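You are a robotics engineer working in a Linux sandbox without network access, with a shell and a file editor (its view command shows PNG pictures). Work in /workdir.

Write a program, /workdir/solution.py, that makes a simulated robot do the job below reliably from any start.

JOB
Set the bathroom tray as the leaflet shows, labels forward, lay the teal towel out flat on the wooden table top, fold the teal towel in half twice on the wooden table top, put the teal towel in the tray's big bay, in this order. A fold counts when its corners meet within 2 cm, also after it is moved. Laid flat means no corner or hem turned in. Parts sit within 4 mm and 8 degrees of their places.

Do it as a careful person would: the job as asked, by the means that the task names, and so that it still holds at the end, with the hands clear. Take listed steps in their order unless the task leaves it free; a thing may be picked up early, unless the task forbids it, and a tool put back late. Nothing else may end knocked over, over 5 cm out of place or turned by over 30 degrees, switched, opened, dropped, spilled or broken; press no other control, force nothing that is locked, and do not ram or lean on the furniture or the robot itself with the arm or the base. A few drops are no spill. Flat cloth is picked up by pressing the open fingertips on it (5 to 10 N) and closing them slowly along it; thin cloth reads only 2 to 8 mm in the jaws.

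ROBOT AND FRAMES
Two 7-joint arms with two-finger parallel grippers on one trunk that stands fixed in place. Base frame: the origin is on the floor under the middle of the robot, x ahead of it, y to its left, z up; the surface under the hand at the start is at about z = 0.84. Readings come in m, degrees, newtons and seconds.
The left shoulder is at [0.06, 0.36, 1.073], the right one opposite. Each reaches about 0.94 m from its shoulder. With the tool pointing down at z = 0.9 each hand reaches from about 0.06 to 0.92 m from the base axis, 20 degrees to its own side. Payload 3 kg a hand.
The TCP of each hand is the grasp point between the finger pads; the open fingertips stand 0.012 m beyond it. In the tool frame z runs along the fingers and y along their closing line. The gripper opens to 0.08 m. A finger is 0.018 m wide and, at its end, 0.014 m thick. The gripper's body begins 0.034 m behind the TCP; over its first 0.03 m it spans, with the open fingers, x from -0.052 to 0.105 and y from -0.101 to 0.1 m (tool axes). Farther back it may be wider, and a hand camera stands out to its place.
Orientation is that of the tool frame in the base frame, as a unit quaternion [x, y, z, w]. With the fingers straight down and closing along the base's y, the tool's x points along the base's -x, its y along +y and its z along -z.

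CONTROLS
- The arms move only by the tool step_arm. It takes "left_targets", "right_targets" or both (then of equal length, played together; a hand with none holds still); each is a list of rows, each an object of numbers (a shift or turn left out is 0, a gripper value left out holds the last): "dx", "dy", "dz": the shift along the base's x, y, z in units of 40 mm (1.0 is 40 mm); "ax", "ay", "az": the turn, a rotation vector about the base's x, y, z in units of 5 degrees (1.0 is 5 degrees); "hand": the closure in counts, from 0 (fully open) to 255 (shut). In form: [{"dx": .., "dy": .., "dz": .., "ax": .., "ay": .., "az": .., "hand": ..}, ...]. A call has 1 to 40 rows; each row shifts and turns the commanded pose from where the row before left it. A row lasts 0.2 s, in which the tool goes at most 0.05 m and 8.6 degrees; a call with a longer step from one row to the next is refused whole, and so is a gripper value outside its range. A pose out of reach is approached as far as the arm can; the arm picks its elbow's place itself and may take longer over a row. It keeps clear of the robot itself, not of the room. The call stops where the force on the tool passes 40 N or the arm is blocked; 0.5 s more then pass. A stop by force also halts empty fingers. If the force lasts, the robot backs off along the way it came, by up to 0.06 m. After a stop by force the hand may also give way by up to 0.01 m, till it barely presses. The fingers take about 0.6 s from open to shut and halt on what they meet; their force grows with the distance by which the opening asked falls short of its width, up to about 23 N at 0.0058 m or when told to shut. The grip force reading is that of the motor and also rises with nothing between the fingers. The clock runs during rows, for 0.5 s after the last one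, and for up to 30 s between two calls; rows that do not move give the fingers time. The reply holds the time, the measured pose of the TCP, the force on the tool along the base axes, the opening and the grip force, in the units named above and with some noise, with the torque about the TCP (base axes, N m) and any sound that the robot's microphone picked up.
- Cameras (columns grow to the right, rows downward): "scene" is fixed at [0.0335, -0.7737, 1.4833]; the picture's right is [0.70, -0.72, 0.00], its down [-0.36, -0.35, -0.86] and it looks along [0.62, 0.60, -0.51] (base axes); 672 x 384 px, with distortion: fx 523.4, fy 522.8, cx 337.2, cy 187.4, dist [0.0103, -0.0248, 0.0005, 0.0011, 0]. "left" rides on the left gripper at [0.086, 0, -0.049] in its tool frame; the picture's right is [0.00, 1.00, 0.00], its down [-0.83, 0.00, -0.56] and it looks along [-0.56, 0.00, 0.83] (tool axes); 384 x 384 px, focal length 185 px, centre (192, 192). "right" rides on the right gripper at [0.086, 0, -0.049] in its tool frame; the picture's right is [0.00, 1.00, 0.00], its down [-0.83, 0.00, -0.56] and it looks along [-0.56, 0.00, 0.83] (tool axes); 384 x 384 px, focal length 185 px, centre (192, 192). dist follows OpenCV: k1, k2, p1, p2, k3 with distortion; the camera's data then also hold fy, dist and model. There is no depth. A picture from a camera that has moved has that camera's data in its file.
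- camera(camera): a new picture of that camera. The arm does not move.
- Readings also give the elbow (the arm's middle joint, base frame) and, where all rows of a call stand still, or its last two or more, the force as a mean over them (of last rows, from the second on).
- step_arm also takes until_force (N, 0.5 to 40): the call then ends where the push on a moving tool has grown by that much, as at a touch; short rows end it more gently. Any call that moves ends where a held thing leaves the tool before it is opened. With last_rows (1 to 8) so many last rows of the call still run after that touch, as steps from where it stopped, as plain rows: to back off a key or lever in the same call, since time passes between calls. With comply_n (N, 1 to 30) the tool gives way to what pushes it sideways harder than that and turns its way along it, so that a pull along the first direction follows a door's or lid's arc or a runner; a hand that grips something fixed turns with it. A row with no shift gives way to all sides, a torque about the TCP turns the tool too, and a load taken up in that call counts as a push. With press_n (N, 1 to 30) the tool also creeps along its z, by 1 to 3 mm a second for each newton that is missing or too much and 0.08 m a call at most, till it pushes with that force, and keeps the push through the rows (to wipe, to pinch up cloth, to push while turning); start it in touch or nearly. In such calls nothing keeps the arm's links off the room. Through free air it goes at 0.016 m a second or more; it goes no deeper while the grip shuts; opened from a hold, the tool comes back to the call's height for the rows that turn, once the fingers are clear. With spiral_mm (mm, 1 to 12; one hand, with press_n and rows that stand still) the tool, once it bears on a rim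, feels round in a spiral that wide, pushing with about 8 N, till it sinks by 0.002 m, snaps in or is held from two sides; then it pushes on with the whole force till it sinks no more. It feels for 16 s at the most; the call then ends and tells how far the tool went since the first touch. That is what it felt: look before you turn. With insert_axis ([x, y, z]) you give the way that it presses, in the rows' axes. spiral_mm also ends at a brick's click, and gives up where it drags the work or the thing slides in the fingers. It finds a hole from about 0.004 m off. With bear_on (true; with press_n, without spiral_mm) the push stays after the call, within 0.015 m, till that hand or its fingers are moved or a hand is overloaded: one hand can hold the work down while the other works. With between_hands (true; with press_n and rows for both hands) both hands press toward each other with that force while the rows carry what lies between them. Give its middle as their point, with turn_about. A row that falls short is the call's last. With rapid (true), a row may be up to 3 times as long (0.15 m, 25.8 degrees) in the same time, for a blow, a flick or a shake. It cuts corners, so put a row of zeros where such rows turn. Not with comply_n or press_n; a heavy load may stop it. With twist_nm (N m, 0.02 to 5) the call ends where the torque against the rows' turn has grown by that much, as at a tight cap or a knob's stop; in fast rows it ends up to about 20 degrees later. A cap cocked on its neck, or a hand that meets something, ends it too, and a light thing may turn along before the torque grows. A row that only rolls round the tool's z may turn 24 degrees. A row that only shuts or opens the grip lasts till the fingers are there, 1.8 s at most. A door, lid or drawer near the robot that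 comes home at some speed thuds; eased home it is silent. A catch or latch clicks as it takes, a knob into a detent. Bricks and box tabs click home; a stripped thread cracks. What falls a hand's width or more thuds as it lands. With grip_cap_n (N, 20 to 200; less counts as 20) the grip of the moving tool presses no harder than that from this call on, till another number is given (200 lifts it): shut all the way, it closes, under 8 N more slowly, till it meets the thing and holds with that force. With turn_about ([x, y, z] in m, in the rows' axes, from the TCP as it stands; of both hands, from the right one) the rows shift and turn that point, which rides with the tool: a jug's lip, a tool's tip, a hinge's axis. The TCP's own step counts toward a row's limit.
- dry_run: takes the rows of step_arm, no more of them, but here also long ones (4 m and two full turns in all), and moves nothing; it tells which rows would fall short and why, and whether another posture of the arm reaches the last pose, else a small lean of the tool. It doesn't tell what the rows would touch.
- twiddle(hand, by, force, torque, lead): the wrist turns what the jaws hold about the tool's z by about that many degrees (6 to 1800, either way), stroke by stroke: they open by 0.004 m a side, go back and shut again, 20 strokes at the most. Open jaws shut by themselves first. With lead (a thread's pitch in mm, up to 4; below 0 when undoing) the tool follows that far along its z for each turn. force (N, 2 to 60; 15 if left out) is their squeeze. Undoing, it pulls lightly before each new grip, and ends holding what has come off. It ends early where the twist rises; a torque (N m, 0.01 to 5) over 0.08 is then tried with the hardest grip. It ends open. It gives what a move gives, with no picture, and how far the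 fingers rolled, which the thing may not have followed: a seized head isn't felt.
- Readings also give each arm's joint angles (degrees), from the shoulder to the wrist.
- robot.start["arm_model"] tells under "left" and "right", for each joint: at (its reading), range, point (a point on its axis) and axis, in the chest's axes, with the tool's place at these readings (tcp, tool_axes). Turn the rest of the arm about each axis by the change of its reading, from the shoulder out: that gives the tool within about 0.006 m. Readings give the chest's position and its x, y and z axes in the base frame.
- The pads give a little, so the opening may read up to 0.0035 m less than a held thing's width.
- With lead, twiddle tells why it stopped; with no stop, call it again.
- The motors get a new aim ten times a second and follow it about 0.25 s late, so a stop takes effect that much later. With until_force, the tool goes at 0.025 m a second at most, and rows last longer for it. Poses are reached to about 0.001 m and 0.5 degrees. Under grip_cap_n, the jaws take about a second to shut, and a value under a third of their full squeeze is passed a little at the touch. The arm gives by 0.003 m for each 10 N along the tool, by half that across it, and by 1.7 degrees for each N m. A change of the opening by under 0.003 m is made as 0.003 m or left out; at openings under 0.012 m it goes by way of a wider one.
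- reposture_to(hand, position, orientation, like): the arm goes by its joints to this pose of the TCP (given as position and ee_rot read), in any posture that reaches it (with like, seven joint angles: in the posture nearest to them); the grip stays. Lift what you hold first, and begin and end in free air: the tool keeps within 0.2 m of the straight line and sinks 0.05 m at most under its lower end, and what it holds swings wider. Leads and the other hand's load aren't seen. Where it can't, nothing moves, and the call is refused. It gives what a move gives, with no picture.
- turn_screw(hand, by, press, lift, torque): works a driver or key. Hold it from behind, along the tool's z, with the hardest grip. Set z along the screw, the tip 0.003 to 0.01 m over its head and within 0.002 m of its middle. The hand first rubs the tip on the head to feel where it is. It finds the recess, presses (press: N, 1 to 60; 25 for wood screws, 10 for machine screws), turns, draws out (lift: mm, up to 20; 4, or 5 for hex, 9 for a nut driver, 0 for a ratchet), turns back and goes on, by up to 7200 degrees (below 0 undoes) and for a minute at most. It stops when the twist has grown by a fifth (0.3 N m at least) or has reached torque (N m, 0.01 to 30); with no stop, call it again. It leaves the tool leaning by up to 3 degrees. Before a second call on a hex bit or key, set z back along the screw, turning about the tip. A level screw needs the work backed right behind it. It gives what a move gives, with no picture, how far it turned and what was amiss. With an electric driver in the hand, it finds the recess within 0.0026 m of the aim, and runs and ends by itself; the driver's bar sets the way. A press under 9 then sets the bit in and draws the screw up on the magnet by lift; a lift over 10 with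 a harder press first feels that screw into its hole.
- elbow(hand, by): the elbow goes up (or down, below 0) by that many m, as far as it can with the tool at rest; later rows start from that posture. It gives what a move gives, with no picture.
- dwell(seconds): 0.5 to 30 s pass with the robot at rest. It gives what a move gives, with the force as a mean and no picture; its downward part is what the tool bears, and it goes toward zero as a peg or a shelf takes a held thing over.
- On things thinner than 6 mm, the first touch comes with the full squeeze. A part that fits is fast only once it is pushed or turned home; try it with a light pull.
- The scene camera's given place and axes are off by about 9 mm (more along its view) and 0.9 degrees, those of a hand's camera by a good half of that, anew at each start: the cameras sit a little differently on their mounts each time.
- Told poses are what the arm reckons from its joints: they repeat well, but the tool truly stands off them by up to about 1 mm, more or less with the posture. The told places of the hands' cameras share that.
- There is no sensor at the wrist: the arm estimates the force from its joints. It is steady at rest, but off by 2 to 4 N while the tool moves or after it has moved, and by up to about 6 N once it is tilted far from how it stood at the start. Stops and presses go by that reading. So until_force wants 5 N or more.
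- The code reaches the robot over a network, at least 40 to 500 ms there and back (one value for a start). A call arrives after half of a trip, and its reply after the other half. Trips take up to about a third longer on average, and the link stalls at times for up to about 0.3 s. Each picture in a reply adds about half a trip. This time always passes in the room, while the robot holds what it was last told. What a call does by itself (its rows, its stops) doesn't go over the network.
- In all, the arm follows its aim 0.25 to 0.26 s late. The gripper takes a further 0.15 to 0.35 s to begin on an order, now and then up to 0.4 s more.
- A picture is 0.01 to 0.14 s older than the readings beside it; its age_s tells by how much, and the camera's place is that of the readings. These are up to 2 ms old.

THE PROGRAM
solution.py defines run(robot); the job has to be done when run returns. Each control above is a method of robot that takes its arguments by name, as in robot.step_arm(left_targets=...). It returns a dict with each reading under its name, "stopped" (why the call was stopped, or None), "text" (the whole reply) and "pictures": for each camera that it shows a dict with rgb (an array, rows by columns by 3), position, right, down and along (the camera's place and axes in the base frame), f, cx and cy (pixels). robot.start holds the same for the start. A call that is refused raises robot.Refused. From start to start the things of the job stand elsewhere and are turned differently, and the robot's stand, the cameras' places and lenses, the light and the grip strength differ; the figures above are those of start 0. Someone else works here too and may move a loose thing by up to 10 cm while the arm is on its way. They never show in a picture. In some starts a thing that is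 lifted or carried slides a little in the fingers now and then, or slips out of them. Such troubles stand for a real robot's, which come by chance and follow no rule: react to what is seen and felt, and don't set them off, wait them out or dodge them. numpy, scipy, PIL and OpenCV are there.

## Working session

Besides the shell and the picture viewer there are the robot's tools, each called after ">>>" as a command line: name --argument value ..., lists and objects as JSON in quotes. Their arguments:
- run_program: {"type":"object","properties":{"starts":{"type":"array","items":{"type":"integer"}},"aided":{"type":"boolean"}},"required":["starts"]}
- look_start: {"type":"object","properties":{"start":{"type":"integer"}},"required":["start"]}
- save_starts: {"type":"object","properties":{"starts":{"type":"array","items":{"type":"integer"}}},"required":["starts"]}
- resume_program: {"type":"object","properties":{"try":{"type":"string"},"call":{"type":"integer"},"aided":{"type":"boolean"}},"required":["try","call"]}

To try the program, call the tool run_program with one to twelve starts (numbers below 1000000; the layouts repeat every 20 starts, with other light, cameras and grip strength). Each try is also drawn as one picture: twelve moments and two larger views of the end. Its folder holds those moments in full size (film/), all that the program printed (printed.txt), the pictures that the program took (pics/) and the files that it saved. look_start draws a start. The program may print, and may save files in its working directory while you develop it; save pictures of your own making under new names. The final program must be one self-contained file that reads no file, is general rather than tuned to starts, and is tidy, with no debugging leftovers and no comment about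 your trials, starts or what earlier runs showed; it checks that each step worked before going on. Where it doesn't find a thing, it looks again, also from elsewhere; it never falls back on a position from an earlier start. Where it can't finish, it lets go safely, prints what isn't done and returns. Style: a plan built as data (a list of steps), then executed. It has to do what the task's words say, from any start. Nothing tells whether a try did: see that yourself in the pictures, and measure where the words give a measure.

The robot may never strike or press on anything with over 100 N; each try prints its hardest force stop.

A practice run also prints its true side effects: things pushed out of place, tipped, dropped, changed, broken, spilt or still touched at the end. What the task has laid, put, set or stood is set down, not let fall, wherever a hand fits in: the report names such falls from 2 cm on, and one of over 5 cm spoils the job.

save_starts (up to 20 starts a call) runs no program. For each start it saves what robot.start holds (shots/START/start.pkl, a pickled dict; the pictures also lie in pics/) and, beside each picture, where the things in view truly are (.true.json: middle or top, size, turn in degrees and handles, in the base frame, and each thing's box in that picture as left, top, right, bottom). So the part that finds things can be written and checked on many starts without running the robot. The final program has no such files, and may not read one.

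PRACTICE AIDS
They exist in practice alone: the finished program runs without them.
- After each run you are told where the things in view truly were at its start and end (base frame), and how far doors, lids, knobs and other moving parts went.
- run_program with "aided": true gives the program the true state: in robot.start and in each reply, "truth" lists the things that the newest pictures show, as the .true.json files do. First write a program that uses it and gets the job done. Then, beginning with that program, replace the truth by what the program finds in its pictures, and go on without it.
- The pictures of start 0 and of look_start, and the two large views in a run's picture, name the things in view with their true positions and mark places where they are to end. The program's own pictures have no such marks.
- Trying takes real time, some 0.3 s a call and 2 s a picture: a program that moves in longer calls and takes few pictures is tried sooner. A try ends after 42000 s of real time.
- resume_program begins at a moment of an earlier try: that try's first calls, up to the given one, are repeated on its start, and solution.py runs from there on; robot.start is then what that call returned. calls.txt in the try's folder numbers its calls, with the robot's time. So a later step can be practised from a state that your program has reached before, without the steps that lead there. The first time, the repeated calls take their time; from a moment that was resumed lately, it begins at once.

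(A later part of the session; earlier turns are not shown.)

View /workdir/runs/056_start918/film.png

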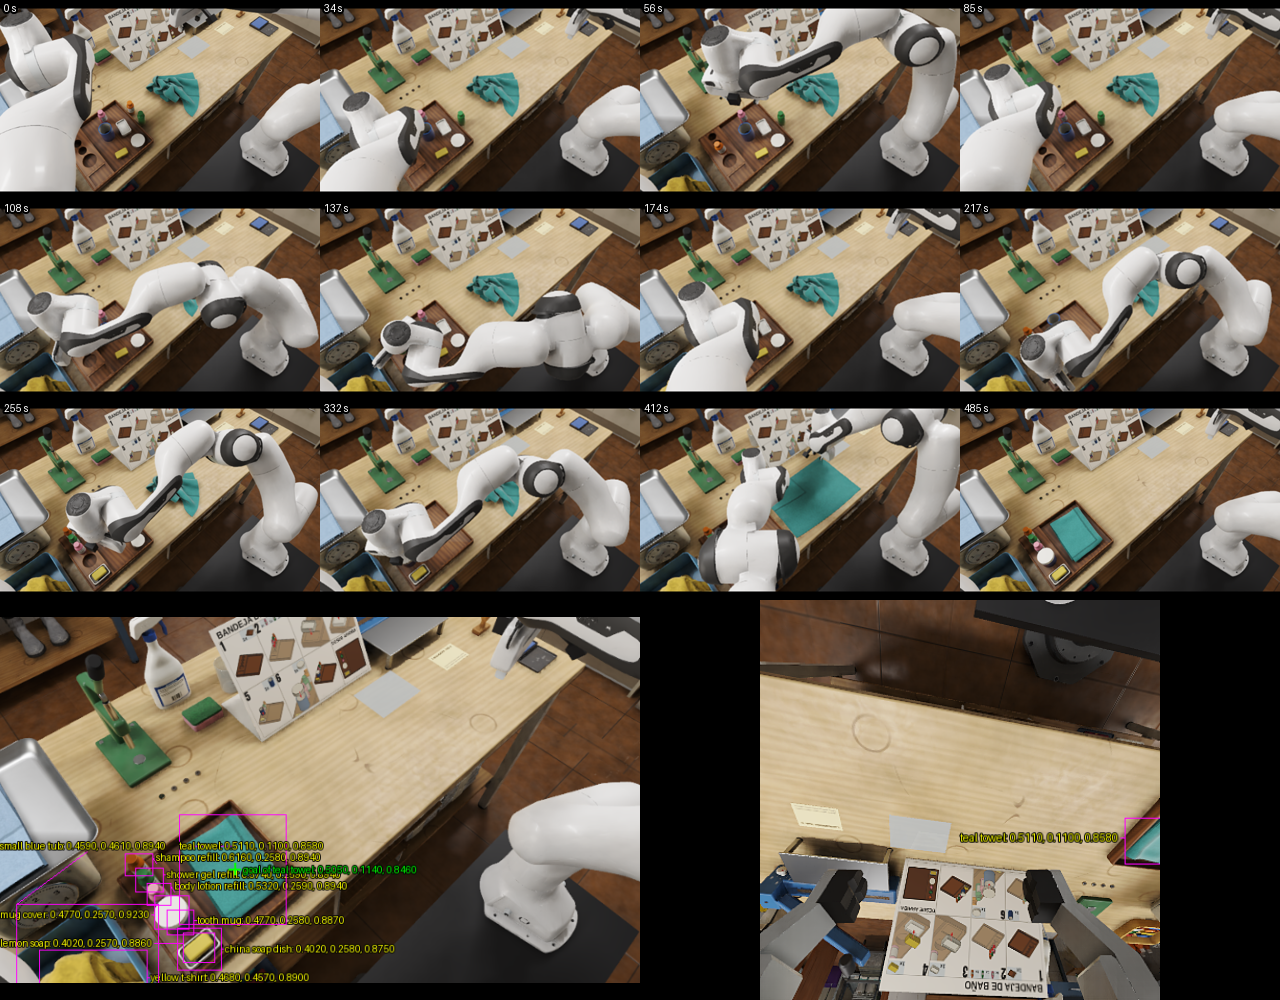

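```bash
cd /workdir; cat dev/tray.py
```

```text
REST = {"left": pose((0.34, 0.50), 1.18, -10.0), "right": pose((0.34, -0.50), 1.18, 10.0)}
LOOK_DOWN = (-34.0, 0.0)
# From where each camera looks at the tray: the TCP's place in the tray's frame, its height and its yaw.
TRAY_VIEWS = {"left": (((-0.04, 0.0), 1.08, 0.0), ((0.0, 0.03), 1.10, -100.0), ((0.03, -0.06), 1.10, -185.0)),
              "right": (((-0.03, -0.05), 1.09, 10.0), ((0.02, -0.06), 1.10, 130.0), ((-0.05, 0.05), 1.04, 80.0))}
# The yaws and heights from which the left camera faces the two edges of a label that is turned forward.
LABEL_VIEWS = ((65.0, 1.0), (-60.0, 1.08))
CARRY_GAP = 0.013
ASKEW_DOUBT = 0.12
RIGHTING_PITCHES = (0, 20, -20, 45, -45, -60, 68)
# The places of a three-cornered lattice round a seat, the nearest first.
NUDGES = np.array(sorted((a * towards(0.0) + b * towards(60.0) for a in range(-3, 4) for b in range(-3, 4)), key=np.linalg.norm)[1:37])


class Eyes:
    """Takes pictures with the hands' cameras and keeps what is known of the errors of their mounts."""

    def __init__(self, arms):
        self.arms = arms
        self.mounts = {}

    def look(self, hand):
        picture = self.arms.call("camera", camera=hand)["pictures"][hand]
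        return View(picture, self.arms.now[hand + "_position"], self.arms.axes(hand), self.arms.width(hand),
                    self.mounts.get(hand, np.zeros(6)))


@dataclass
class Hold:
    """A pose in which a hand holds a part, with the room that it takes and the loose parts that are in its way."""
    pose: np.ndarray
    sweep: np.ndarray
    blockers: list
    cost: float

    @property
    def burden(self):
        return self.cost + 3.0 * len(self.blockers)


@dataclass
class Transfer:
    """How a hand takes a part at one place and sets it down at another."""
    hand: str
    part: Part
    goal: np.ndarray
    take: Hold
    put: Hold
    cost: float
    slides: bool = False

    @property
    def blockers(self):
        return [part for part in PARTS if part in self.take.blockers + self.put.blockers]


def backed(p, distance=None):
    """The pose, drawn back along the fingers; by default till they are clear of what they held."""
    if distance is None:
        distance = 0.04 if np.linalg.norm(p[4:]) > 10.0 else 0.075
    return shifted(p, *(-tool_axes(p)[:, 2] * distance))


def leaned_with(hand, p, place):
    """The pose of a hand that holds an upright part, when the part lies askew at this place instead."""
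    turn = leaning(place[4:])
    return pose_of(place[:3] + turn @ (p[:3] - place[:3]), turn @ tool_axes(p), easy_yaw(hand, place, p[3]))


def part_block(part, place):
    if is_askew(place):
        frame = np.r_[place[:3], heading(place[4:])]
        corners = local(np.vstack(part.solids(place)), frame)
        low, size = corners.min(0), np.ptp(corners, axis=0)
        return block((*placed(np.array([low + size * (0.5, 0.5, 0.0)]), frame)[0], frame[3]), size, 0.005)
    return block(place, part.size, 0.005 if part.kind == "bar" else part.size[0] / 2)


class TraySetter:
    """Finds the tray and the parts, and sets each part into its seat."""

    def __init__(self, arms, eyes):
        self.arms, self.eyes = arms, eyes
        self.tray = self.first_tray = None
        self.places = {}
        self.unsure = set()
        self.busy = "right"
        self.way_back = []
        self.checked = False

    # What is where

    def on_tray(self, place):
        return np.r_[placed(np.array([place[:3]], float), self.tray)[0], place[3] + self.tray[3]]

    def seat(self, part):
        return self.on_tray(part.seat)

    def is_on_strip(self, place):
        return local(place[:3], self.tray)[0, 1] > 0.06

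    def ground(self, xy):
        return TABLE + TRAY_FLOOR * (depth_inside(TRAY_OUTLINE, local(np.r_[xy[:2], 0.0], self.tray)[0]) > 0.0)

    def floor_under(self, part, xy):
        return self.seat(part)[2] if np.linalg.norm(xy[:2] - self.seat(part)[:2]) < 0.012 else self.ground(xy)

    def knows_all(self):
        return len(self.places) == len(PARTS)

    def is_seated(self, part, closely=False):
        """Whether the part sits as the job asks; or closely, with room left for errors of sight."""
        if is_askew(self.places[part]):
            return False
        error = self.places[part] - self.seat(part)
        turn = {"bottle": wrap(error[3]), "bar": wrap(error[3], 180.0)}.get(part.kind, 0.0)
        if closely:
            return np.linalg.norm(error[:3]) < (0.003 if part is SOAP else 0.0045) and abs(turn) <= 4.5
        return np.linalg.norm(error[:3]) < (0.004 if part is SOAP else 0.0055) and abs(turn) <= 7.0

    def blocks(self, without=(), tray=True):
        if self.tray is None:
            return []
        blocks = [block((*placed(np.array([at]), self.first_tray)[0], self.first_tray[3]), size, rounding)
                  for at, size, rounding in KEEP_OUT]
        blocks += [block(self.on_tray((*at, 0.0)), size) for at, size in TRAY_BLOCKS if tray]
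        return blocks + [part_block(part, place) for part, place in self.places.items() if part not in without]

    def hidden(self, views, part, place=None):
        """For each view, the pixels of the other parts that may hide this one or be taken for it."""
        def matters(view, other, there):
            if place is None or other.colour == part.colour:
                return True
            nearer = np.linalg.norm((there - view.origin[[0, 1, 2, 2]])[:2]) < np.linalg.norm(place[:2] - view.origin[:2])
            return there[2] > place[2] + 0.002 or nearer and there[2] + other.height > place[2] + 0.4 * part.height + 0.015

        return [view.mask(*(corners for other, there in self.places.items() if other is not part and matters(view, other, there)
                            for corners in other.solids(there))) for view in views]

    def fits(self, views, part, places, window):
        """For each rough place: the part's likeness there, the sharpness of its edges, its fitted place and what hides it."""
        for place in places:
            place = np.r_[place[:2], self.floor_under(part, place), place[3]]
            hidden = self.hidden(views, part, place)
            place, sharpness = fit_part(views, part, place, hidden, window)
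            yield likeness(views, part, place, hidden), sharpness, place, hidden

    def adopt(self, views, part, fits, turn=None):
        """Takes the best fit for the part's place, if it is good enough. A label that is not seen keeps the given turn."""
        fits = [fit for fit in fits if fit[0] > 0.4 and fit[0] + fit[1] > 1.35]
        if not fits:
            return False
        place, hidden = max(fits, key=lambda fit: fit[0] + fit[1])[2:]
        if is_askew(place) and part.kind != "bar":
            place[3] = heading(place[4:])
        elif part.kind == "bottle":
            facing, seen = label_heading(views, part, place, hidden)
            place[3] = facing if seen or turn is None else turn
            for hole in map(self.seat, (ORANGE, GREEN, PINK)):
                if np.linalg.norm(place[:2] - hole[:2]) < 0.008:
                    place[:2] = hole[:2]
        self.places[part] = place
        return True

    def locate(self, views, part, near, window=0.003):
        """Looks for the part within a window round this place; tells whether it was found."""
        return self.adopt(views, part, self.fits(views, part, [near], window), near[3])

    def search(self, views, part, last):
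        """Looks for the part all over and where it last was, and askew too if it may have fallen; tells whether it was found."""
        chart, hidden = Chart(self.tray[:2] + (-0.19, -0.42), self.tray[:2] + (0.26, 0.135), 0.002), self.hidden(views, part)
        fits = list(self.fits(views, part, spot_part(views, part, chart, TABLE + 0.003, hidden), 0.012))
        if last is not None:
            fits += self.fits(views, part, [last], 0.003)
        if last is not None or all(like < 0.6 for like, *_ in fits):
            for place in spot_askew(views, part, chart, hidden):
                place, sharpness = fit_askew(views, part, place, hidden)
                if np.linalg.norm(place[4:]) > 12.0 or place[2] - self.floor_under(part, place) > 0.012:
                    fits.append((likeness(views, part, place, hidden), sharpness - ASKEW_DOUBT, place, hidden))
        return self.adopt(views, part, fits)

    def confirm(self, hand, part):
        """Looks for the part at its known place, from where the hand is. A hand that leans far has no view of it, and goes by touch."""
        lean = np.linalg.norm(self.arms.pose(hand)[4:])
        return lean > 30.0 or self.locate([self.eyes.look(hand)], part, self.places[part], 0.012 if lean < 15.0 else 0.003)

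    # Moving about

    def use(self, hand):
        """Gets the other hand out of the way."""
        self.rest(other_than(hand))
        self.busy = hand

    def rest(self, hand):
        if self.arms.miss(hand, REST[hand])[0] > 0.01:
            self.go(hand, REST[hand], 0.08)
        self.arms.straighten(hand, ELBOW_UP)

    def park(self):
        for hand in (self.busy, other_than(self.busy)):
            self.rest(hand)

    def go(self, hand, goal, opening):
        way = route(hand, self.arms.pose(hand), goal, hand_points(max(opening, self.arms.width(hand))), self.blocks())
        if way is None:
            raise Setback(f"the {hand} hand has no free way")
        self.arms.travel({hand: way}, opening=opening, rest=1)
        self.arms.check(hand, goal)

    def view_tray(self, hand):
        """Pictures of the tray from several sides; they give its place and the error of this camera's mount."""
        self.use(hand)
        views, known = [], self.tray
        if hand == "left":
            for xy in ((0.50, 0.06), (0.50, -0.15), (0.50, 0.27)):
                self.go(hand, in_reach(hand, pose(xy if self.tray is None else self.tray[:2] - (0.0, 0.05), 1.17, 0.0, LOOK_DOWN)), 0.08)
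                views = [self.eyes.look(hand)]
                tray = spot_tray(views[0])
                if tray is not None:
                    break
            else:
                raise Setback("the tray was not found")
            self.tray = tray
            self.first_tray = tray if self.first_tray is None else self.first_tray
        for xy, z, yaw in TRAY_VIEWS[hand]:
            at = self.on_tray((*xy, 0.0, yaw))
            self.go(hand, in_reach(hand, pose(at, z, at[3])), 0.08)
            views.append(self.eyes.look(hand))
        if hand in self.eyes.mounts:
            tray = fit_tray(views, self.tray)[0]
            moved = np.linalg.norm((tray - known)[:2]) > 0.002 or abs(tray[3] - known[3]) > 0.8
            self.tray = tray if moved else known
            return views
        tray, mount, met = fit_tray(views, self.tray, np.zeros(6))
        if met < 0.6:
            raise Setback("the tray's holes were not made out")
        self.tray, self.eyes.mounts[hand] = tray, mount
        if np.linalg.norm(tray[:2] - self.first_tray[:2]) < 0.02:
            self.first_tray = tray
        return views

    def survey(self):
        """Finds the tray and all the parts; those that stood on the tray are first sought where it has taken them."""
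        before = self.tray
        views, known = self.view_tray("left"), self.places
        for place in known.values():
            on_tray = local(place[:3], before)[0]
            if depth_inside(TRAY_OUTLINE, on_tray) > 0.0:
                place[:4] = self.on_tray((*on_tray, place[3] - before[3]))
        covered = [part for part, top in ((DISH, SOAP), (MUG, COVER)) if top in known and self.is_seated(top)]
        self.places = {part: known[part] for part in covered}
        try:
            for part in PARTS:
                if part in known and part not in (*covered, *self.unsure) and self.locate(views, part, known[part]):
                    # A label on the strip has been read from nearer by; from here only a large turn tells.
                    if part.kind == "bottle" and self.is_on_strip(known[part]) and abs(wrap(self.places[part][3] - known[part][3])) < 9.0:
                        self.places[part][3] = known[part][3]
            for part in PARTS:
                if part not in self.places and not self.search(views, part, known.get(part)):
                    raise Setback(f"the {part.name} was not found")
        finally:
            self.places = known | self.places
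        self.unsure = {part for part, place in self.places.items() if is_askew(place)}

    # Planning

    def holds(self, hand, part, place, pitch, offsets, on_top=False):
        """The holds on the part at this place, by their yaw against its turn; on its top, the fingers are shut."""
        under = [other for other, there in self.places.items() if np.linalg.norm(there[:2] - place[:2]) < 0.01]
        loose = [other for other in self.places if other not in (part, *under) and not self.is_on_strip(self.places[other])]
        fixed = self.blocks((part, *loose, *under), tray=not self.is_on_strip(place) or pitch != 0 or is_askew(place))
        points, found = hand_points(0.0) if on_top else hand_points(part.held, part.opening), {}
        z = place[2] + (part.top + FINGERTIP if on_top else part.grip)
        for offset in offsets:
            yaw = easy_yaw(hand, place, place[3] + offset)
            p = pose(place[:2] - 0.004 * int(pitch / 41) * towards(yaw), z, yaw, pitch * towards(yaw))
            if is_askew(place):
                p = leaned_with(hand, p, place)
            way = [p, (p + backed(p)) / 2, backed(p), shifted(p, dz=0.034)]
            if np.linalg.norm(p[4:]) > 72.0 or not all(reachable(hand, q) for q in way):
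                continue
            sweep = np.vstack([q[:3] + points @ tool_axes(q).T for q in way])
            if sweep[:, 2].min() < self.ground(p) + 0.001:
                continue
            rooms = {other: clearance(sweep, [part_block(other, self.places[other])]) for other in loose}
            blockers = [other for other in loose if rooms[other] < 0.004]
            room = min([clearance(sweep, fixed)] + [rooms[other] for other in loose if other not in blockers])
            if room >= 0.003:
                bend, turn = wrist_angles(hand, p)
                strain = abs(turn + 45.0) / 400 + max(abs(turn + 45.0) - 135.0, 0.0) / 20 + max(24.0 - bend, 0.0) / 12
                lean = np.linalg.norm(p[4:]) / 60 + 4.0 * abs(tool_axes(p)[2, 1])
                found[offset] = Hold(p, sweep, blockers, 4e4 * max(0.012 - room, 0.0) ** 2 + strain + lean)
        return found

    def plan(self, part, goal, hands, pitches=(0,), any_turn=False):
        """The best transfer of the part to the goal, or None."""
        place, options = self.places[part], []
        for (rank, hand), pitch in itertools.product(enumerate(hands), pitches):
            takes = self.holds(hand, part, place, pitch, part.offsets(15))
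            puts = self.holds(hand, part, goal, pitch, part.offsets(15) if takes else ())
            for (offset, take), (other, put) in itertools.product(takes.items(), puts.items()):
                turn = put.pose[3] - take.pose[3]
                cost = take.cost + put.cost + 1.0 * rank + 3.0 * len({*take.blockers, *put.blockers})
                cost += (abs(turn) + abs(take.pose[3] - self.arms.pose(hand)[3])) / 300
                if part.kind == "bottle":
                    cost += abs(abs(wrap(offset - 180)) - 45) / 120 + abs(wrap(other - offset)) / 10
                if any_turn or part.kind != "bottle" or other == offset:
                    options.append(Transfer(hand, part, goal if is_askew(place) else np.r_[goal[:3], place[3] + turn], take, put, cost))
        return min(options, key=lambda option: option.cost, default=None)

    def onward(self, part):
        """The transfer that takes the part toward its seat.

        The scale leaves no room over the far holes: a bottle goes into the near hole first, and on with the hand leaning."""
        if part.kind != "bottle":
            return self.plan(part, self.seat(part), ("right", "left"))
        place, near_hole = self.places[part], self.seat(PINK)
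        pitches = (0, 25, 35, 40, 45, 50) if self.is_on_strip(place) else (0,)
        if self.is_on_strip(place) and abs(wrap(place[3] - near_hole[3])) < 20.0:
            transfer = self.plan(part, self.seat(part), HANDS, pitches)
            if transfer:
                return transfer
        if any(other is not part and np.linalg.norm(there[:2] - near_hole[:2]) < 0.01 for other, there in self.places.items()):
            raise Setback(f"the {part.name} cannot be brought to its hole any more")
        return self.plan(part, near_hole, HANDS, pitches, any_turn=True)

    def aside(self, part, needs=()):
        """A transfer of the part to a spot in or beside the bay where it is clear of the first need, and of the others if it can be."""
        others = [part_block(other, there) for other, there in self.places.items() if other is not part]
        spots = []
        for x, y in itertools.product(np.linspace(-0.09, 0.09, 7), (-0.19, *np.linspace(-0.10, 0.01, 5))):
            spot = self.on_tray((x, y, TRAY_FLOOR * (y > -0.15), part.seat[3]))
            rooms = [min(clearance(hold.sweep, [part_block(part, spot)]) for hold in (need.take, need.put)) for need in needs]
            elbow_room = clearance(placed(solid((part.outline, 0.01), (part.outline / 3, 0.01)), spot), others)
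            if all(room >= 0.012 for room in rooms[:1]) and elbow_room >= 0.008:
                cost = 2.0 * sum(room < 0.012 for room in rooms) + 2.5 * (y < -0.15) - 80 * elbow_room
                spots.append((cost + 4 * np.linalg.norm(spot[:2] - self.places[part][:2]), x, y, spot))
        hands = sorted(HANDS, key=lambda hand: hand != self.busy)
        pitches, count = (RIGHTING_PITCHES, 10) if is_askew(self.places[part]) else ((0,), 6)
        options = [(cost + transfer.cost, k, transfer) for k, (cost, _, _, spot) in enumerate(sorted(spots)[:count])
                   if (transfer := self.plan(part, spot, hands, pitches, any_turn=True))]
        return min(options)[2] if options else None

    def lay_out(self, part):
        """A transfer of a tall part that has tipped to the open table, where it lies with room to be stood up, or None."""
        others, options = self.blocks([part]), []
        for x, angle in itertools.product((-0.05, 0.0, 0.05) if part.is_tall else (), (0.0, 180.0)):
            foot = np.r_[(x, -0.205) + part.height / 2 * towards(angle), part.size[0] / 2, angle]
            goal = np.r_[self.on_tray(foot), 90.0 * towards(self.tray[3] + angle)]
            if clearance(np.vstack(part.solids(goal)), others) >= 0.012:
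                options.append(self.plan(part, goal, HANDS, (-90, -70, 70, 90), any_turn=True))
        return min(filter(None, options), key=lambda option: option.cost, default=None)

    def slide(self, part):
        """A slide under shut fingertips that frees a flat or tipped part from beside a wall, or None."""
        place, options, blocks = self.places[part], [], self.blocks([part])
        if part.is_tall and not is_askew(place):
            return None
        hand = min(HANDS, key=lambda hand: hand != self.busy)
        body = placed(solid(*((part.outline, z) for z in np.linspace(0.002, min(part.height, 0.075), 5))), place)
        rise = part.size[0] / 2 if part.is_tall else part.top - part.height / 2
        under_tips = np.r_[placed(np.array([[0.0, 0.0, part.height / 2]]), place)[0] + (0.0, 0.0, rise - part.top), place[3]]
        takes = self.holds(hand, part, under_tips, 0, range(0, 360, 30), on_top=True)
        for distance, angle in itertools.product((0.015, 0.03, 0.045), range(0, 360, 45)):
            shift = np.r_[distance * towards(self.tray[3] + angle), 0.0, 0.0]
            if clearance(body + shift[:3] / 2, blocks) < 0.001 or clearance(body + shift[:3], blocks) < 0.002:
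                continue
            goal = np.r_[place[:4] + shift, place[4:]] if part.is_tall else np.r_[place[:2] + shift[:2], self.ground(place), place[3]]
            gain = min((grip.burden + 20 * distance for pitch in ((-90, 90) if part.is_tall else (0,))
                        for grip in self.holds(hand, part, goal, pitch, part.offsets(180 if part.is_tall else 45)).values()),
                       default=30.0 - 100 * distance)
            for offset, put in self.holds(hand, part, under_tips + shift, 0, takes, on_top=True).items():
                options.append(Transfer(hand, part, goal, takes[offset], put, takes[offset].burden + put.burden + gain, slides=True))
        return min(options, key=lambda option: option.cost, default=None)

    def unblocked(self, transfer, later):
        """The transfer, or the one that first takes out of its way what is in it; None if that cannot be done."""
        for _ in range(3):
            if transfer is None or not transfer.blockers:
                return transfer
            blocker = transfer.blockers[0]
            transfer = self.aside(blocker, [transfer, *later]) or self.slide(blocker)
        return None

    def next_transfer(self, part):
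        """What to move next so that the part gets into its seat: what has tipped, the part itself, or what is in the way."""
        tipped = [other for other in PARTS if is_askew(self.places[other])]
        later = [transfer for other in (DISH, SOAP)
                 if not (other in (part, *tipped) or self.is_seated(other)) and (transfer := self.onward(other))]
        part, means = (tipped[0], (self.aside, self.lay_out, self.slide)) if tipped else (part, (self.onward, self.aside, self.slide))
        for plan in means:
            if transfer := self.unblocked(plan(part), later):
                return transfer
        raise Setback(f"no grip on the {part.name} was found")

    def way(self, transfer, take, put):
        """The poses by which the part, held at the first pose, comes to just over the second, or None."""
        part, place = transfer.part, self.places[transfer.part]
        start, over = (shifted(p, *(placed(np.array([[0.0, 0.0, part.sink * self.is_on_strip(at)]]), at)[0] - at[:3] + (0.0, 0.0, CARRY_GAP)))
                       for p, at in ((take, place), (put, transfer.goal)))
        if self.is_on_strip(place) and self.is_on_strip(transfer.goal):
            return [start, over]
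        load = placed(solid(*((part.outline[::2], z) for z in (0.0, min(part.height, 0.07)))), place) - take[:3]
        stops = np.array([self.on_tray((x, y, 0.0, 0.0))[:2] for x in np.linspace(-0.135, 0.135, 7) for y in (0.08, 0.02, -0.045, -0.11)])
        points, blocks = np.vstack([hand_points(part.held), load @ tool_axes(take)]), self.blocks([part])
        if is_askew(place):
            load, blocks = None, [*blocks, block(self.on_tray((0.0, 0.0, -0.1, 0.0)), (2.0, 2.0, 0.1 + TRAY_FLOOR))]
        way = route(transfer.hand, start, shifted(over, dz=0.004), points, blocks, load, stops)
        return way and [start, *way, over]

    # Doing

    def approach(self, wanted):
        """Brings a hand over what is to be moved next and makes sure of its place from there."""
        transfer, surveyed = self.next_transfer(wanted), False
        for _ in range(6):
            hand, part = transfer.hand, transfer.part
            if hand not in self.eyes.mounts:
                self.view_tray(hand)
            self.use(hand)
            self.go(hand, backed(transfer.take.pose), part.opening)
            if is_askew(self.places[part]):
                return transfer
            lost = not (self.confirm(hand, part) or surveyed)
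            if lost:
                surveyed = True
                self.survey()
            before, transfer = transfer, self.next_transfer(wanted)
            change = transfer.take.pose - before.take.pose
            if not lost and (transfer.hand, transfer.part) == (hand, part) and np.linalg.norm(change[:3]) < 0.012 and np.abs(change[3:]).max() < 35:
                return transfer
        raise Setback(f"the place of the {wanted.name} stays in doubt")

    def take(self, transfer):
        hand, part, at = transfer.hand, transfer.part, transfer.take.pose
        self.arms.move({hand: [backed(at, 0.04), backed(at, 0.028)]}, step=0.03)
        if self.arms.touch({hand: at}, 8):
            raise Setback(f"the fingers met something at the {part.name}")
        self.arms.grip([hand], [(part.opening + 2 * part.held) / 3, 0.0])
        if abs(self.arms.width(hand) - part.held) > 0.005:
            raise Setback(f"the {part.name} is not in the fingers")

    def carry(self, transfer):
        """Takes the part to just over its goal and returns the pose at which it will stand there."""
        hand, part, held_at = transfer.hand, transfer.part, self.arms.pose(transfer.hand)
        error = held_at - transfer.take.pose
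        put = shifted(transfer.put.pose, *(error[:2] @ towards(held_at[3]) * towards(transfer.put.pose[3])), error[2])
        way = self.way(transfer, held_at, put)
        if way is None:
            raise Setback(f"the {part.name} has no free way")
        self.way_back = [held_at, *way]
        self.arms.move({hand: way}, step=0.03, rest=1)
        self.arms.check(hand, way[-1])
        return put

    def drag(self, transfer):
        """Slides the part along under the shut fingertips."""
        hand, at = transfer.hand, transfer.take.pose
        self.arms.move({hand: shifted(at, dz=0.016)}, step=0.03, opening=0.0, rest=2)
        self.arms.touch({hand: shifted(at, dz=-0.005)}, 6)
        self.arms.move({hand: self.arms.pose(hand) + transfer.put.pose - at}, step=0.005, press_n=6)
        self.places[transfer.part] = transfer.goal
        self.arms.move({hand: backed(transfer.put.pose)}, step=0.03)
        self.arms.grip([hand], transfer.part.opening)

    def lower(self, hand, put, start):
        """Lowers the part from so high over the pose till it touches, and tells how high that was."""
        here = self.arms.pose(hand)
        self.arms.move({hand: [shifted(here, dz=put[2] + start - here[2]), shifted(put, dz=start)]}, step=0.012)
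        self.arms.touch({hand: shifted(put, dz=-0.002)}, 6)
        return self.arms.pose(hand)[2] - put[2]

    def set_down(self, transfer, put):
        """Sets the part down. Where it meets the rim of its seat, it is tried a little to each side in turn."""
        hand, part = transfer.hand, transfer.part
        sink = part.sink * self.is_on_strip(transfer.goal)
        heights, nudges = [self.lower(hand, put, sink + CARRY_GAP)], iter(0.0014 * NUDGES if part is DISH else 0.0022 * NUDGES[:18])
        start = heights[0] + 0.004 + sink * (sink < 0.015)
        while sink and min(heights) > 0.6 * sink and np.ptp(heights) < 0.6 * sink:
            nudge = next(nudges, None)
            if nudge is None:
                raise Setback(f"the {part.name} does not go into its place")
            heights.append(self.lower(hand, shifted(put, *nudge), start))
        if heights[-1] > heights[0]:
            self.lower(hand, put, start)
        self.arms.grip([hand], [part.held + 0.004, part.opening])
        self.places[part], self.way_back = transfer.goal, []
        self.arms.move({hand: backed(self.arms.pose(hand))}, step=0.03, rest=1)

    def inspect(self, hand, part):
        """Tells whether the part is found where it was set down."""
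        place, views = self.places[part], []
        if part.kind != "bottle" or not self.is_on_strip(place):
            return self.confirm(hand, part)
        self.use("left")
        for yaw, z in sorted(LABEL_VIEWS, key=lambda view: abs(view[0] - self.arms.pose("left")[3])):
            yaw += self.tray[3]
            self.go("left", in_reach("left", pose(place[:2] - 0.05 * towards(yaw), z, yaw)), 0.08)
            views.append(self.eyes.look("left"))
        return self.locate(views, part, place)

    def let_go(self):
        """After a setback: puts back what the hand still holds and draws the hand clear."""
        hand, way, self.way_back = self.busy, self.way_back, []
        if way and self.arms.width(hand) > 0.015:
            nearest = np.argmin([self.arms.miss(hand, p)[0] for p in way[1:]]) + 1
            self.arms.move({hand: way[nearest:0:-1]}, step=0.02)
            self.arms.touch({hand: way[0]}, 6)
        self.arms.grip([hand], min(max(self.arms.width(hand) + 0.012, 0.036), 0.08))
        if self.arms.pose(hand)[2] < 0.99:
            self.arms.move({hand: backed(self.arms.pose(hand))}, step=0.02, rest=1)

    def recover(self):
        self.let_go()
        self.survey()

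    def set(self, part):
        """Sets the part into its seat."""
        for _ in range(8):
            if self.is_seated(part, closely=True):
                return
            transfer = self.approach(part)
            all_upright = not self.unsure
            self.unsure.add(transfer.part)
            if transfer.slides:
                self.drag(transfer)
            else:
                self.take(transfer)
                self.set_down(transfer, self.carry(transfer))
            if all_upright and self.inspect(transfer.hand, transfer.part):
                self.unsure.clear()
            else:
                self.survey()

    def check(self, parts):
        """Looks the tray over, sets again what has left its seat and parks the hands."""
        self.survey()
        for part in parts:
            if not self.is_seated(part):
                self.set(part)
        if "right" not in self.eyes.mounts:
            self.view_tray("right")
        self.park()
        self.checked = all(map(self.is_seated, parts))
```

```bash
cd /workdir; grep -n -A45 'done: set the pink' runs/056_start918/log.txt | grep -vE "JOINTS|straighten" | cut -c1-200 | head -70
```

```text
43:>> done: set the pink bottle
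44- p22 loc mug (1 0 0)
45-t181 TRANSFER left mug cost 0.0 yaw -60->-60 lean 0 to (90 -18 6)
46-  took w 0.0538 [-0.0, -0.5, 1.0, -0.0, 0.3, -0.0]
47-  landed [0.0, 0.0] 14.4
48- p23 loc mug (0 0 0)
49- p24 loc soap dish (1 0 0) 0
50-t202 TRANSFER right soap dish cost 2.2 yaw -10->90 lean 0 to (-104 98 22)
51-  took w 0.0458 [-0.3, -0.4, 0.6, 0.0, 0.2, 0.2]
52-  landed [0.0, 0.0] 3.6
53-  landed [-0.7, 1.2] 3.6
54-  landed [0.7, -1.2] 9.5
55-  landed [0.0, 0.0] 9.4
56- p25 loc soap dish (0 0 -3) -1 TILT8
57->> done: set the soap dish
58- p26 loc soap (1 1 0) -0
59-t227 TRANSFER right soap cost 1.3 yaw 78->90 lean 0 to (-104 98 33)
60-  took w 0.0294 [-0.1, -0.2, 0.1, -0.1, -0.2, 0.1]
61-  landed [0.0, 0.0] 4.6
62- p27 loc soap (0 0 -3) 0 TILT8
63->> done: set the soap
64- p28 loc mug (0 0 0)
65-t244 TRANSFER right mug cost 0.3 yaw 90->135 lean 0 to (-28 99 6)
66-  took w 0.0533 [0.5, 0.1, 0.4, -0.0, -0.0, 0.3]
67-   NOTE ['stopped in row 8 (right hand): the held thing left the tool; the commanded pose is now the measured one'] w 0.08 0
68-   RAISE ['set:1387', 'carry:1310', 'move:175', 'play:192']
69->> setback: set the mug: stopped in row 8 (right hand): the held thing left the tool; the commanded pose is now the measured one
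70-   at [340, 500, 1181, -10, 0, 0] [463, 183, 956, 114, 0, 0] 0.08 0
72-tray left [0.5062, 0.1597, 0.84, 0.0944] [0.0013, -0.0017, -0.0033, 0.0005, -0.0094, 0.0081]
73- p33 loc orange bottle (0 0 0) 1
74- p33 loc green bottle (0 -1 0) 2
75- p33 loc pink bottle (0 -1 0) 0
76- p33 loc soap (0 -1 -3) 0 TILT8
77- p33 loc mug cover (1 -1 0)
78- p33 loc mug (0 -1 0)
79- p34 loc mug (1 1 0)
80-t285 TRANSFER right mug cost 0.3 yaw 45->45 lean 0 to (-28 99 6)
81-  took w 0.0538 [0.2, 0.1, 0.3, -0.1, -0.1, -0.0]
82-  landed [0.0, 0.0] -0.1
83- p35 loc mug (1 1 0)
84->> done: set the mug
85- p36 loc mug cover (0 0 0)
86-t304 TRANSFER right mug cover cost 0.6 yaw 90->90 lean 0 to (-61 -100 6)
87- p37 loc mug cover (0 0 0)
88- p38 loc mug cover (0 0 0)
```

```bash
cd /workdir; cat dev/find.py
```

```text
TRAY_OUTLINE = slab(0.28, 0.30, 0.008)
BAY_OUTLINE = slab(0.264, 0.192) + [0.0, -0.046]
TRAY_FLOOR, STRIP_TOP, TRAY_RIM = 0.006, 0.0275, 0.030
STRIP_Y = 0.0985
HOLES = ((0.110, 0.017), (0.068, 0.017), (0.026, 0.017), (-0.028, 0.028))
CAP, LABEL_BAND, LABEL_HALF_ARC = disc(0.011), (0.0303, 0.0677), 68
BOTTLE_TINTS = {"orange": (0.6, -1.0), "green": (-1.2, -0.4), "pink": (1.8, 0.8)}
RIM_WEIGHT = {"orange": 0.5, "green": 0.7, "pink": 0.7, "blue": 0.5, "yellow": 1.5, "white": 0.5}
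PAD_SIDE, PAD_TIP = 0.0091, 0.0092


@dataclass(frozen=True, eq=False)
class Part:
    """A part of the set. A bottle's turn is the way that its label faces."""
    name: str
    kind: str
    colour: str
    size: tuple  # length, width and height
    face: float  # the height at which its top edge shows
    grip: float  # the height of the TCP over its foot when it is held
    seat: tuple  # its place in the tray's frame, as the leaflet shows it
    sink: float  # how deep it goes into its seat

    @property
    def outline(self):
        return disc(self.size[0] / 2) if self.kind != "bar" else slab(*self.size[:2], 0.007)

    @property
    def height(self):
        return self.size[2]

    @property
    def is_tall(self):
        return self.height > 0.05

    @property
    def top(self):
        """The height of the middle of its upper side."""
        return 0.0105 if self is DISH else self.height

    @property
    def held(self):
        """Its width between the fingers."""
        return 0.022 if self.kind == "bottle" else self.size[1]

    @property
    def opening(self):
        return self.held + (0.018 if self.is_tall else 0.014)

    def offsets(self, step):
        """The yaws against its turn at which the fingers can close on it."""
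        return range(0, 360, 180 if self.kind == "bar" else step)

    def solids(self, place, lowest=0.0):
        levels = [((self.outline, lowest), (self.outline, self.height))]
        if self.kind == "bottle":
            levels = [((self.outline, lowest), (self.outline, 0.071), (CAP, 0.077)), ((CAP, 0.077), (CAP, self.face))]
        return [placed(solid(*level), place) for level in levels]

    def marks(self, view, place, hidden):
        """Points on those of the part's edges that show well in this view, and their normals in the picture."""
        def ring(outline, z):
            return view.outline([placed(solid((outline, z)), place)], 2.5)

        def only(mark, keep):
            return mark[0][keep], mark[1][keep]

        tops = {"bottle": CAP, "cup": disc(0.0232), "bar": slab(self.size[0] - 0.0012, self.size[1] - 0.001, 0.007)}
        marks = [ring(tops.get(self.kind, self.outline), self.face)]
        if self.kind in ("bottle", "cup"):
            wall = view.outline(self.solids(place), 2.5)
            marks.append(only(wall, np.abs(local(wall[0], place)[:, 2] - 0.0595) < 0.0345))
        for z in LABEL_BAND if self.kind == "bottle" else ():
            arc = ring(self.outline, z)
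            marks.append(only(arc, local(arc[0], place)[:, :2] @ unit(local(view.origin, place)[0, :2]) > 0.006))
        points, normals = (np.vstack(both) for both in zip(*marks))
        return only((points, normals), view.sample(hidden, view.pixels(points)[None])[0] < 0.5)

    def coat(self, view, place):
        """The pixels that show the part's outside."""
        covered = view.mask(*self.solids(place))
        if self.kind == "cup" and local(view.origin, place)[0, 2] > self.height:
            covered &= ~view.mask(placed(solid((disc(0.0232), self.height)), place))
        return covered

    def colour_in(self, view):
        """How surely each pixel shows this part, with its label or its inside."""
        own = view.colour(self.colour)
        if self.kind == "bottle":
            return np.maximum(own, view.colour("label"))
        if self.kind == "cup":
            blobs = cv2.morphologyEx(np.uint8(own > 0.3), cv2.MORPH_CLOSE, np.ones((9, 9)))
            for blob in cv2.findContours(blobs, cv2.RETR_EXTERNAL, cv2.CHAIN_APPROX_SIMPLE)[0]:
                cv2.fillConvexPoly(blobs, cv2.convexHull(blob), 1)
            return np.maximum(own, cv2.erode(blobs, np.ones((3, 3))))
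        return own


ORANGE, GREEN, PINK = (
    Part(f"{colour} bottle", "bottle", colour, (0.032, 0.032, 0.096), 0.095, 0.092, (x, STRIP_Y, TRAY_FLOOR, 180.0), 0.0215)
    for colour, (x, _) in zip(("orange", "green", "pink"), HOLES))
DISH = Part("soap dish", "bar", "white", (0.072, 0.046, 0.020), 0.020, 0.0212, (-0.1038, STRIP_Y, 0.0225, 90.0), 0.005)
SOAP = Part("soap", "bar", "yellow", (0.052, 0.030, 0.020), 0.0178, 0.0232, (-0.1038, STRIP_Y, 0.033, 90.0), 0.0095)
MUG = Part("mug", "cup", "blue", (0.054, 0.054, 0.082), 0.082, 0.076, (HOLES[3][0], STRIP_Y, TRAY_FLOOR, 0.0), 0.0215)
COVER = Part("mug cover", "lid", "white", (0.060, 0.060, 0.016), 0.016, 0.016, (HOLES[3][0], STRIP_Y, 0.076, 0.0), 0.012)
PARTS = (ORANGE, GREEN, PINK, MUG, SOAP, DISH, COVER)


def local(points, place):
    """The points in the frame of a thing that stands at this place."""
    points = np.atleast_2d(points) - place[:3]
    return placed(points @ leaning(place[4:]) if is_askew(place) else points, (0.0, 0.0, 0.0, -place[3]))


def depth_inside(outline, xy):
    """How far the point lies inside the outline; negative outside."""
    return cv2.pointPolygonTest(np.float32(outline * 1000), (xy[0] * 1000.0, xy[1] * 1000.0), True) / 1000


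class Chart:
    """A grid over a level patch of the room, for looking at pictures as from straight above."""

    def __init__(self, low, high, cell):
        self.low, self.cell = np.array(low, float), cell
        self.xy = np.stack(np.meshgrid(*(np.arange(a, b, cell) for a, b in zip(low, high)), indexing="ij"), -1)

    def of(self, view, image, z):
        return view.sample(image, view.pixels(np.dstack([self.xy, np.full(self.xy.shape[:2], z)])))

    def place(self, index):
        return self.low + np.asarray(index) * self.cell

    def mask(self, outline):
        covered = np.zeros(self.xy.shape[:2], np.uint8)
        cv2.fillPoly(covered, [np.round((outline - self.low)[:, ::-1] / self.cell * 16).astype(np.int32)], 1, shift=4)
        return covered > 0


def spot_tray(view):
    """The tray's rough place, or None: a brown frame of its size with dark holes along one side."""
    chart, stencil = Chart((0.1, -0.6), (1.0, 0.6), 0.003), Chart((-0.225, -0.225), (0.226, 0.226), 0.003)
    brown = np.nan_to_num(chart.of(view, view.colour("brown"), TABLE + STRIP_TOP), nan=0.4)
    scores = []
    for turn in range(-44, 45, 4):
        inner, frame, outer = (stencil.mask(turned(slab(0.28 + k, 0.30 + k), turn)) for k in (-0.04, 0.0, 0.03))
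        template = (frame & ~inner) / (frame & ~inner).sum() - (outer & ~frame) / (outer & ~frame).sum()
        match = cv2.filter2D(brown, -1, template.astype(np.float32), borderType=cv2.BORDER_CONSTANT)
        scores.append((match.max(), *chart.place(np.unravel_index(match.argmax(), match.shape)), TABLE, turn))
    return np.array(max(scores)[1:]) if max(scores)[0] > 0.45 else None


def pad_marks(view):
    """Points on the outer edges and tips of the dark finger pads, and their normals in the picture."""
    half, spread = view.opening / 2, np.linspace(0.0, 1.0, 6)
    side = np.c_[np.full(6, 0.009), np.full(6, half + PAD_SIDE), 0.007 - 0.010 * spread]
    tip = np.c_[np.full(6, 0.009), half + 0.002 + 0.005 * spread, np.full(6, PAD_TIP)]
    points = np.vstack([side, side * [1, -1, 1], tip, tip * [1, -1, 1]])
    return view.tcp + points @ view.tool.T, np.repeat([[1.0, 0.0], [-1.0, 0.0], [0.0, -1.0], [0.0, -1.0]], 6, 0)


def fit_tray(views, tray, mount=None, reaches=(20, 12, 6, 4, 3, 2)):
    """Fits the tray's place to its edges, and the camera's mount too if a guess of it is given.

    Returns the place, the mount and the share of the holes' rims that was met."""
    rims = [solid((disc(radius) + [x, STRIP_Y], STRIP_TOP)) for x, radius in HOLES]
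    frame = solid((TRAY_OUTLINE, 0.001), (TRAY_OUTLINE, TRAY_RIM - 0.002))
    x = np.r_[tray[0], tray[1], tray[3], 0.0, 0.0, [] if mount is None else mount]
    scale = np.r_[0.001, 0.001, 0.3, 1.0, 1.0, [0.001] * 3, [0.003] * 3][:len(x)]
    darks = [-np.log(view.rgb[..., 1] + 15.0) for view in views]
    images = [(np.where(view.free & (view.colour("white", "blue", "pink", "green") < 0.3), dark, np.nan), view.colour("brown"))
              for view, dark in zip(views, darks)]

    def adopt(x):
        for view in views if mount is not None else ():
            view.set_mount(x[5:])
        return np.array([x[0], x[1], TABLE, x[2]])

    def errors(x):
        place = adopt(x)
        gaps = [np.sum((view.pixels(points if kind == "pad" else placed(points, place)) - found) * normals, 1)
                + {"rim": x[3], "frame": x[4], "pad": x[3]}[kind] for view, kind, points, normals, found, _ in marks]
        return np.concatenate([gap * mark[5] for gap, mark in zip(gaps, marks)] + [x[3:] / scale[3:] / 5])

    for reach in reaches:
        place, marks, in_sight = adopt(x), [], 0
        for view, dark, (rim_image, frame_image) in zip(views, darks, images):
            shapes = [("frame", frame_image, min(1.0, reach / 14) ** 2, view.outline([placed(frame, place)], 5.0))]
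            if reach <= 6:
                shapes += [("rim", rim_image, 1.0, view.outline([placed(rim, place)], 2.0)) for rim in rims]
            if reach <= 4 and mount is not None:
                shapes.append(("pad", np.maximum(dark, -4.3), 1.0, pad_marks(view)))
            for kind, image, weight, (points, normals) in shapes:
                found, fall, seen = view.edges(image, points, normals, 2 * reach if kind == "pad" else reach)
                clear = fall > 0.12
                in_sight += seen.sum() * (kind == "rim")
                marks.append((view, kind, (points if kind == "pad" else local(points, place))[clear], normals[clear],
                              found[clear], math.sqrt(weight) * np.minimum(fall[clear] / 0.4, 1.0)))
        x = optimize.least_squares(errors, x, loss="cauchy", f_scale=reach / 6, x_scale=scale, max_nfev=15).x
    on_rim = np.concatenate([np.full(len(mark[2]), mark[1] == "rim") for mark in marks])
    met = np.sum(np.abs(errors(x)[:len(on_rim)][on_rim]) < 0.5)
    return adopt(x), x[5:], met / max(in_sight, 60)


def spot_part(views, part, chart, base, hidden):
    """The likeliest few rough places of the part on the chart.

    For each view, hidden marks the pixels that other things take up."""
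    size = np.abs(part.outline).max() + 0.02
    size -= size % chart.cell
    stencil = Chart((-size, -size), (size + 1e-4, size + 1e-4), chart.cell)
    top = CAP if part.kind == "bottle" else part.outline
    levels = [(top, 1.0), (part.outline, 0.75), (part.outline, 0.4)] if part.is_tall else [(top, 1.0)]
    images = [[np.where(mask, np.nan, image) for image in (view.colour(part.colour), part.colour_in(view))]
              for view, mask in zip(views, hidden)]

    def layer(which, share):
        seen = np.array([chart.of(view, image[which], base + share * part.height) for view, image in zip(views, images)])
        return (np.nansum(seen, 0) + 0.003) / (np.isfinite(seen).sum(0) + 0.01)

    def mean_over(image, mask):
        return cv2.filter2D(np.float32(image), -1, np.float32(mask / mask.sum()))

    layers = [layer(int(part.kind == "cup" or share < 0.7), share) for _, share in levels]
    turns, matches = range(0, 180, 10) if part.kind == "bar" else [0], []
    for turn in turns:
        match = np.mean([mean_over(image, stencil.mask(turned(outline, turn)))
                         for image, (outline, _) in zip(layers, levels)], 0)
        if len(levels) == 1:
            inside = stencil.mask(turned(top, turn))
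            match -= mean_over(layers[0], ndimage.binary_dilation(inside, iterations=round(0.008 / chart.cell)) & ~inside)
        matches.append(match)
    best, places = np.max(matches, 0), []
    while len(places) < 5 and best.max() > 0.3:
        index = np.unravel_index(best.argmax(), best.shape)
        places.append(np.r_[chart.place(index), base, turns[np.argmax([match[index] for match in matches])]])
        best[np.linalg.norm(chart.xy - places[-1][:2], axis=2) < 0.6 * part.size[1]] = 0.0
    return places


def likeness(views, part, place, hidden):
    """How well the part's silhouette at this place sets its colour off from what is around it, from 0 to 1."""
    sums = np.zeros((3, 2))
    for view, mask in zip(views, hidden):
        whole, inside = (view.mask(*part.solids(place, lowest)) for lowest in (0.0, 0.3 * part.height))
        around = ndimage.binary_dilation(whole, iterations=6) & ~ndimage.binary_dilation(whole, iterations=1)
        own, cap = view.colour(part.colour), view.mask(part.solids(place)[-1])
        for k, (zone, image) in enumerate(((inside, part.colour_in(view)), (cap, own), (around, own))):
            values = image[zone & view.free & ~mask]
            sums[k] += values.sum(), len(values)
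    inside, cap, around = sums[:, 0] / (sums[:, 1] + (30, 10, 10))
    return (min(inside, 1.5 * cap) if part.kind == "bottle" else inside) - around


class Template:
    """The edges by which a part at about this place is known in these views: sharp ones, and the rim of its colour."""

    def __init__(self, views, part, place, hidden, lowest=0.0):
        self.sharp = [(view, *part.marks(view, place, mask)) for view, mask in zip(views, hidden)]
        self.rims = [(view, *view.outline(part.solids(place, lowest), 2.5), np.where(mask, np.nan, part.colour_in(view)))
                     for view, mask in zip(views, hidden)]

    def scores(self, moved):
        """How sharp the edges are, and how well the colour's rim is met, for each of the ways in which the points are moved."""
        sharp, rim = [], []
        for view, points, normals in self.sharp:
            if len(points):
                pixels = view.pixels(moved(points))
                slope = sum(view.sample(view.slopes[k], pixels) * normals[:, k, None] for k in (0, 1))
                sharp.append(np.nan_to_num(np.sqrt(np.linalg.norm(slope, axis=2) + 0.05), nan=0.4))
        for view, points, normals, colour in self.rims:
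            pixels = view.pixels(moved(points))
            rim.append(np.nan_to_num(view.sample(colour, pixels - 1.5 * normals) - view.sample(colour, pixels + 1.5 * normals), nan=0.2))
        rim = np.hstack(rim)
        sharp = np.hstack([np.zeros((len(rim), 5)), *sharp])
        return sharp.mean(1), rim.mean(1)


def grid(*ticks):
    return np.stack(np.meshgrid(*ticks, indexing="ij"), -1).reshape(-1, len(ticks))


def fit_part(views, part, place, hidden, window=0.012):
    """Shifts and turns the part to where its edges best meet those of the pictures; also tells how sharp they are."""
    place = place.copy()
    for step, count in ((0.001, round(window / 0.001)), (0.0005, 3), (0.0002, 3)):
        ticks = np.arange(-count, count + 1) * step
        shifts, template = grid(ticks, ticks, [0.0]), Template(views, part, place, hidden, 0.25 * part.height)
        options = []
        for turn in np.arange(-3, 4) * step * 2000 if part.kind == "bar" else [0.0]:
            sharp, rim = template.scores(lambda points: placed(points - place[:3], (*place[:3], turn)) + shifts[:, None])
            score = sharp + RIM_WEIGHT[part.colour] * rim - 2e-4 * np.linalg.norm(shifts, axis=1) - 1e-7 * abs(turn)
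            options.append((score.max(), sharp[score.argmax()], *shifts[score.argmax()], turn))
        place += max(options)[2:]
    return place, max(options)[1]


def climb(score, place, part, scales):
    """Shifts the part and turns it about its middle, in ever smaller steps, while its score rises."""
    steps, best = np.diag([0.001, 0.001, 0.001, 2.0 * (part.kind == "bar"), 2.0, 2.0]), score(place)
    middle = np.array([[0.0, 0.0, part.height / 2]])
    for scale, step in itertools.product(scales, np.vstack([steps, -steps])):
        while True:
            moved = place + scale * step
            moved[:3] += scale * step[:3] + (placed(middle, place) - placed(middle, moved))[0]
            if np.linalg.norm(moved[4:]) > 105.0 or (value := score(moved)) <= best:
                break
            place, best = moved, value
    return best, tuple(place)


def sunk(part, place):
    """How deep the part would reach into the table."""
    return max(TABLE - np.vstack(part.solids(place))[:, 2].min(), 0.0)


def spot_askew(views, part, chart, hidden):
    """The few places and leans at which the part's silhouettes best cover its colour."""
    own = [np.where(mask, np.nan, view.colour(part.colour)) for view, mask in zip(views, hidden)]
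    coats = [np.maximum(image, part.colour_in(view)) if part.kind == "bottle" else image for view, image in zip(views, own)]
    gains = [np.nan_to_num(2.0 * coat - 1.0) / (part.size[0] * max(part.size[1:]) * len(views)) for coat in coats]
    heights = TABLE + np.arange(0.012, 0.055, 0.008)
    layers = [np.mean([np.nan_to_num(chart.of(view, image, z), nan=0.3) for view, image in zip(views, own)], 0) for z in heights]
    body, found = ndimage.gaussian_filter(layers, (0, 5, 5)), []

    def cover(place):
        areas = [gain[part.coat(view, place)].sum() * (np.linalg.norm(view.origin - middle) / view.focal) ** 2 for view, gain in zip(views, gains)]
        return sum(areas) - 30 * sunk(part, place)

    while len(found) < 3 and body.max() > 0.3:
        level, *index = np.unravel_index(body.argmax(), body.shape)
        middle = np.r_[chart.place(index), heights[level]]
        body[:, np.linalg.norm(chart.xy - middle[:2], axis=2) < 0.07] = 0.0
        starts = [np.r_[middle - leaning(tilt * towards(angle))[:, 2] * part.height / 2, 1.5 * angle, tilt * towards(angle)]
                  for tilt in ((45.0, 88.0) if part.is_tall else (25.0,)) for angle in range(0, 360, 45)]
        found.append(np.array(max(climb(cover, start, part, (8, 4, 2, 1)) for start in starts)[1]))
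    return found


def fit_askew(views, part, place, hidden):
    """Like fit_part, for a part that may lean or lie any way."""
    for scales in ((2, 1, 1), (1, 0.5, 0.5)):
        template, origin = Template(views, part, place, hidden), place

        def scores(moved):
            return np.ravel(template.scores(lambda points: placed(local(points, origin), moved)[None]))

        place = np.array(climb(lambda moved: scores(moved) @ (1.0, RIM_WEIGHT[part.colour]) - 30 * sunk(part, moved), place, part, scales)[1])
    return place, scores(place)[0]


def label_band(view, part, place, hidden):
    """For each degree round the bottle: how squarely the camera sees it, how much it looks like paper, and its tint."""
    outward = disc(1.0, 360)
    wall = np.array([np.c_[place[:2] + 0.016 * outward, np.full(360, place[2] + z)]
                     for z in np.linspace(LABEL_BAND[0] + 0.004, LABEL_BAND[1] - 0.005, 12)])
    sight = view.origin - wall[6]
    layers = np.dstack([view.colour("label") - view.colour(part.colour), view.tones[..., :2] @ BOTTLE_TINTS[part.colour]])
    band = view.sample(np.where(hidden[..., None], np.nan, layers), view.pixels(wall))
    seen = np.isfinite(band).all(2)
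    paper, tint = (np.where(seen[..., None], band, 0.0).sum(0) / np.maximum(seen.sum(0), 1)[:, None]).T
    facing = np.sum(sight[:, :2] * outward, 1) / np.linalg.norm(sight, axis=1)
    return np.maximum(facing - 0.2, 0.0) / np.linalg.norm(sight, axis=1) * (seen.sum(0) >= 8), paper, tint


def label_heading(views, part, place, hidden):
    """The way that the bottle's label faces, and whether an upright edge of it was seen squarely."""
    angles = np.arange(360.0)
    bands = [label_band(view, part, fit_part([view], part, place, [mask], 0.003)[0], mask) for view, mask in zip(views, hidden)]
    votes = sum(weight * (paper - 0.15) for weight, paper, _ in bands)
    match = np.sign(LABEL_HALF_ARC - np.abs(wrap(angles[:, None] - angles))) @ votes
    rough = heading(disc(1.0, 360)[match >= match.max() - 0.02 * np.abs(votes).sum()].sum(0))
    edges = {-1: [], 1: []}
    for (weight, _, tint), side in itertools.product(bands, edges):
        step = side * sum(np.roll(tint, -k) - np.roll(tint, k) for k in range(1, 11)) / 10
        weight = np.minimum(np.roll(weight, 10), np.roll(weight, -10))
        offset = wrap(angles - rough - side * LABEL_HALF_ARC)
        best = np.argmax(ndimage.gaussian_filter1d(step * (weight > 0.05), 2.0, mode="wrap") * (np.abs(offset) <= 25))
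        if step[best] > 0.2 and weight[best] > 0.3 and abs(offset[best]) < 25:
            edges[side].append((offset[best], weight[best] ** 2))
    offsets = [np.average([o for o, _ in seen], weights=[w for _, w in seen]) for seen in edges.values() if seen]
    return (rough + np.mean(offsets), True) if offsets else (rough, False)
```

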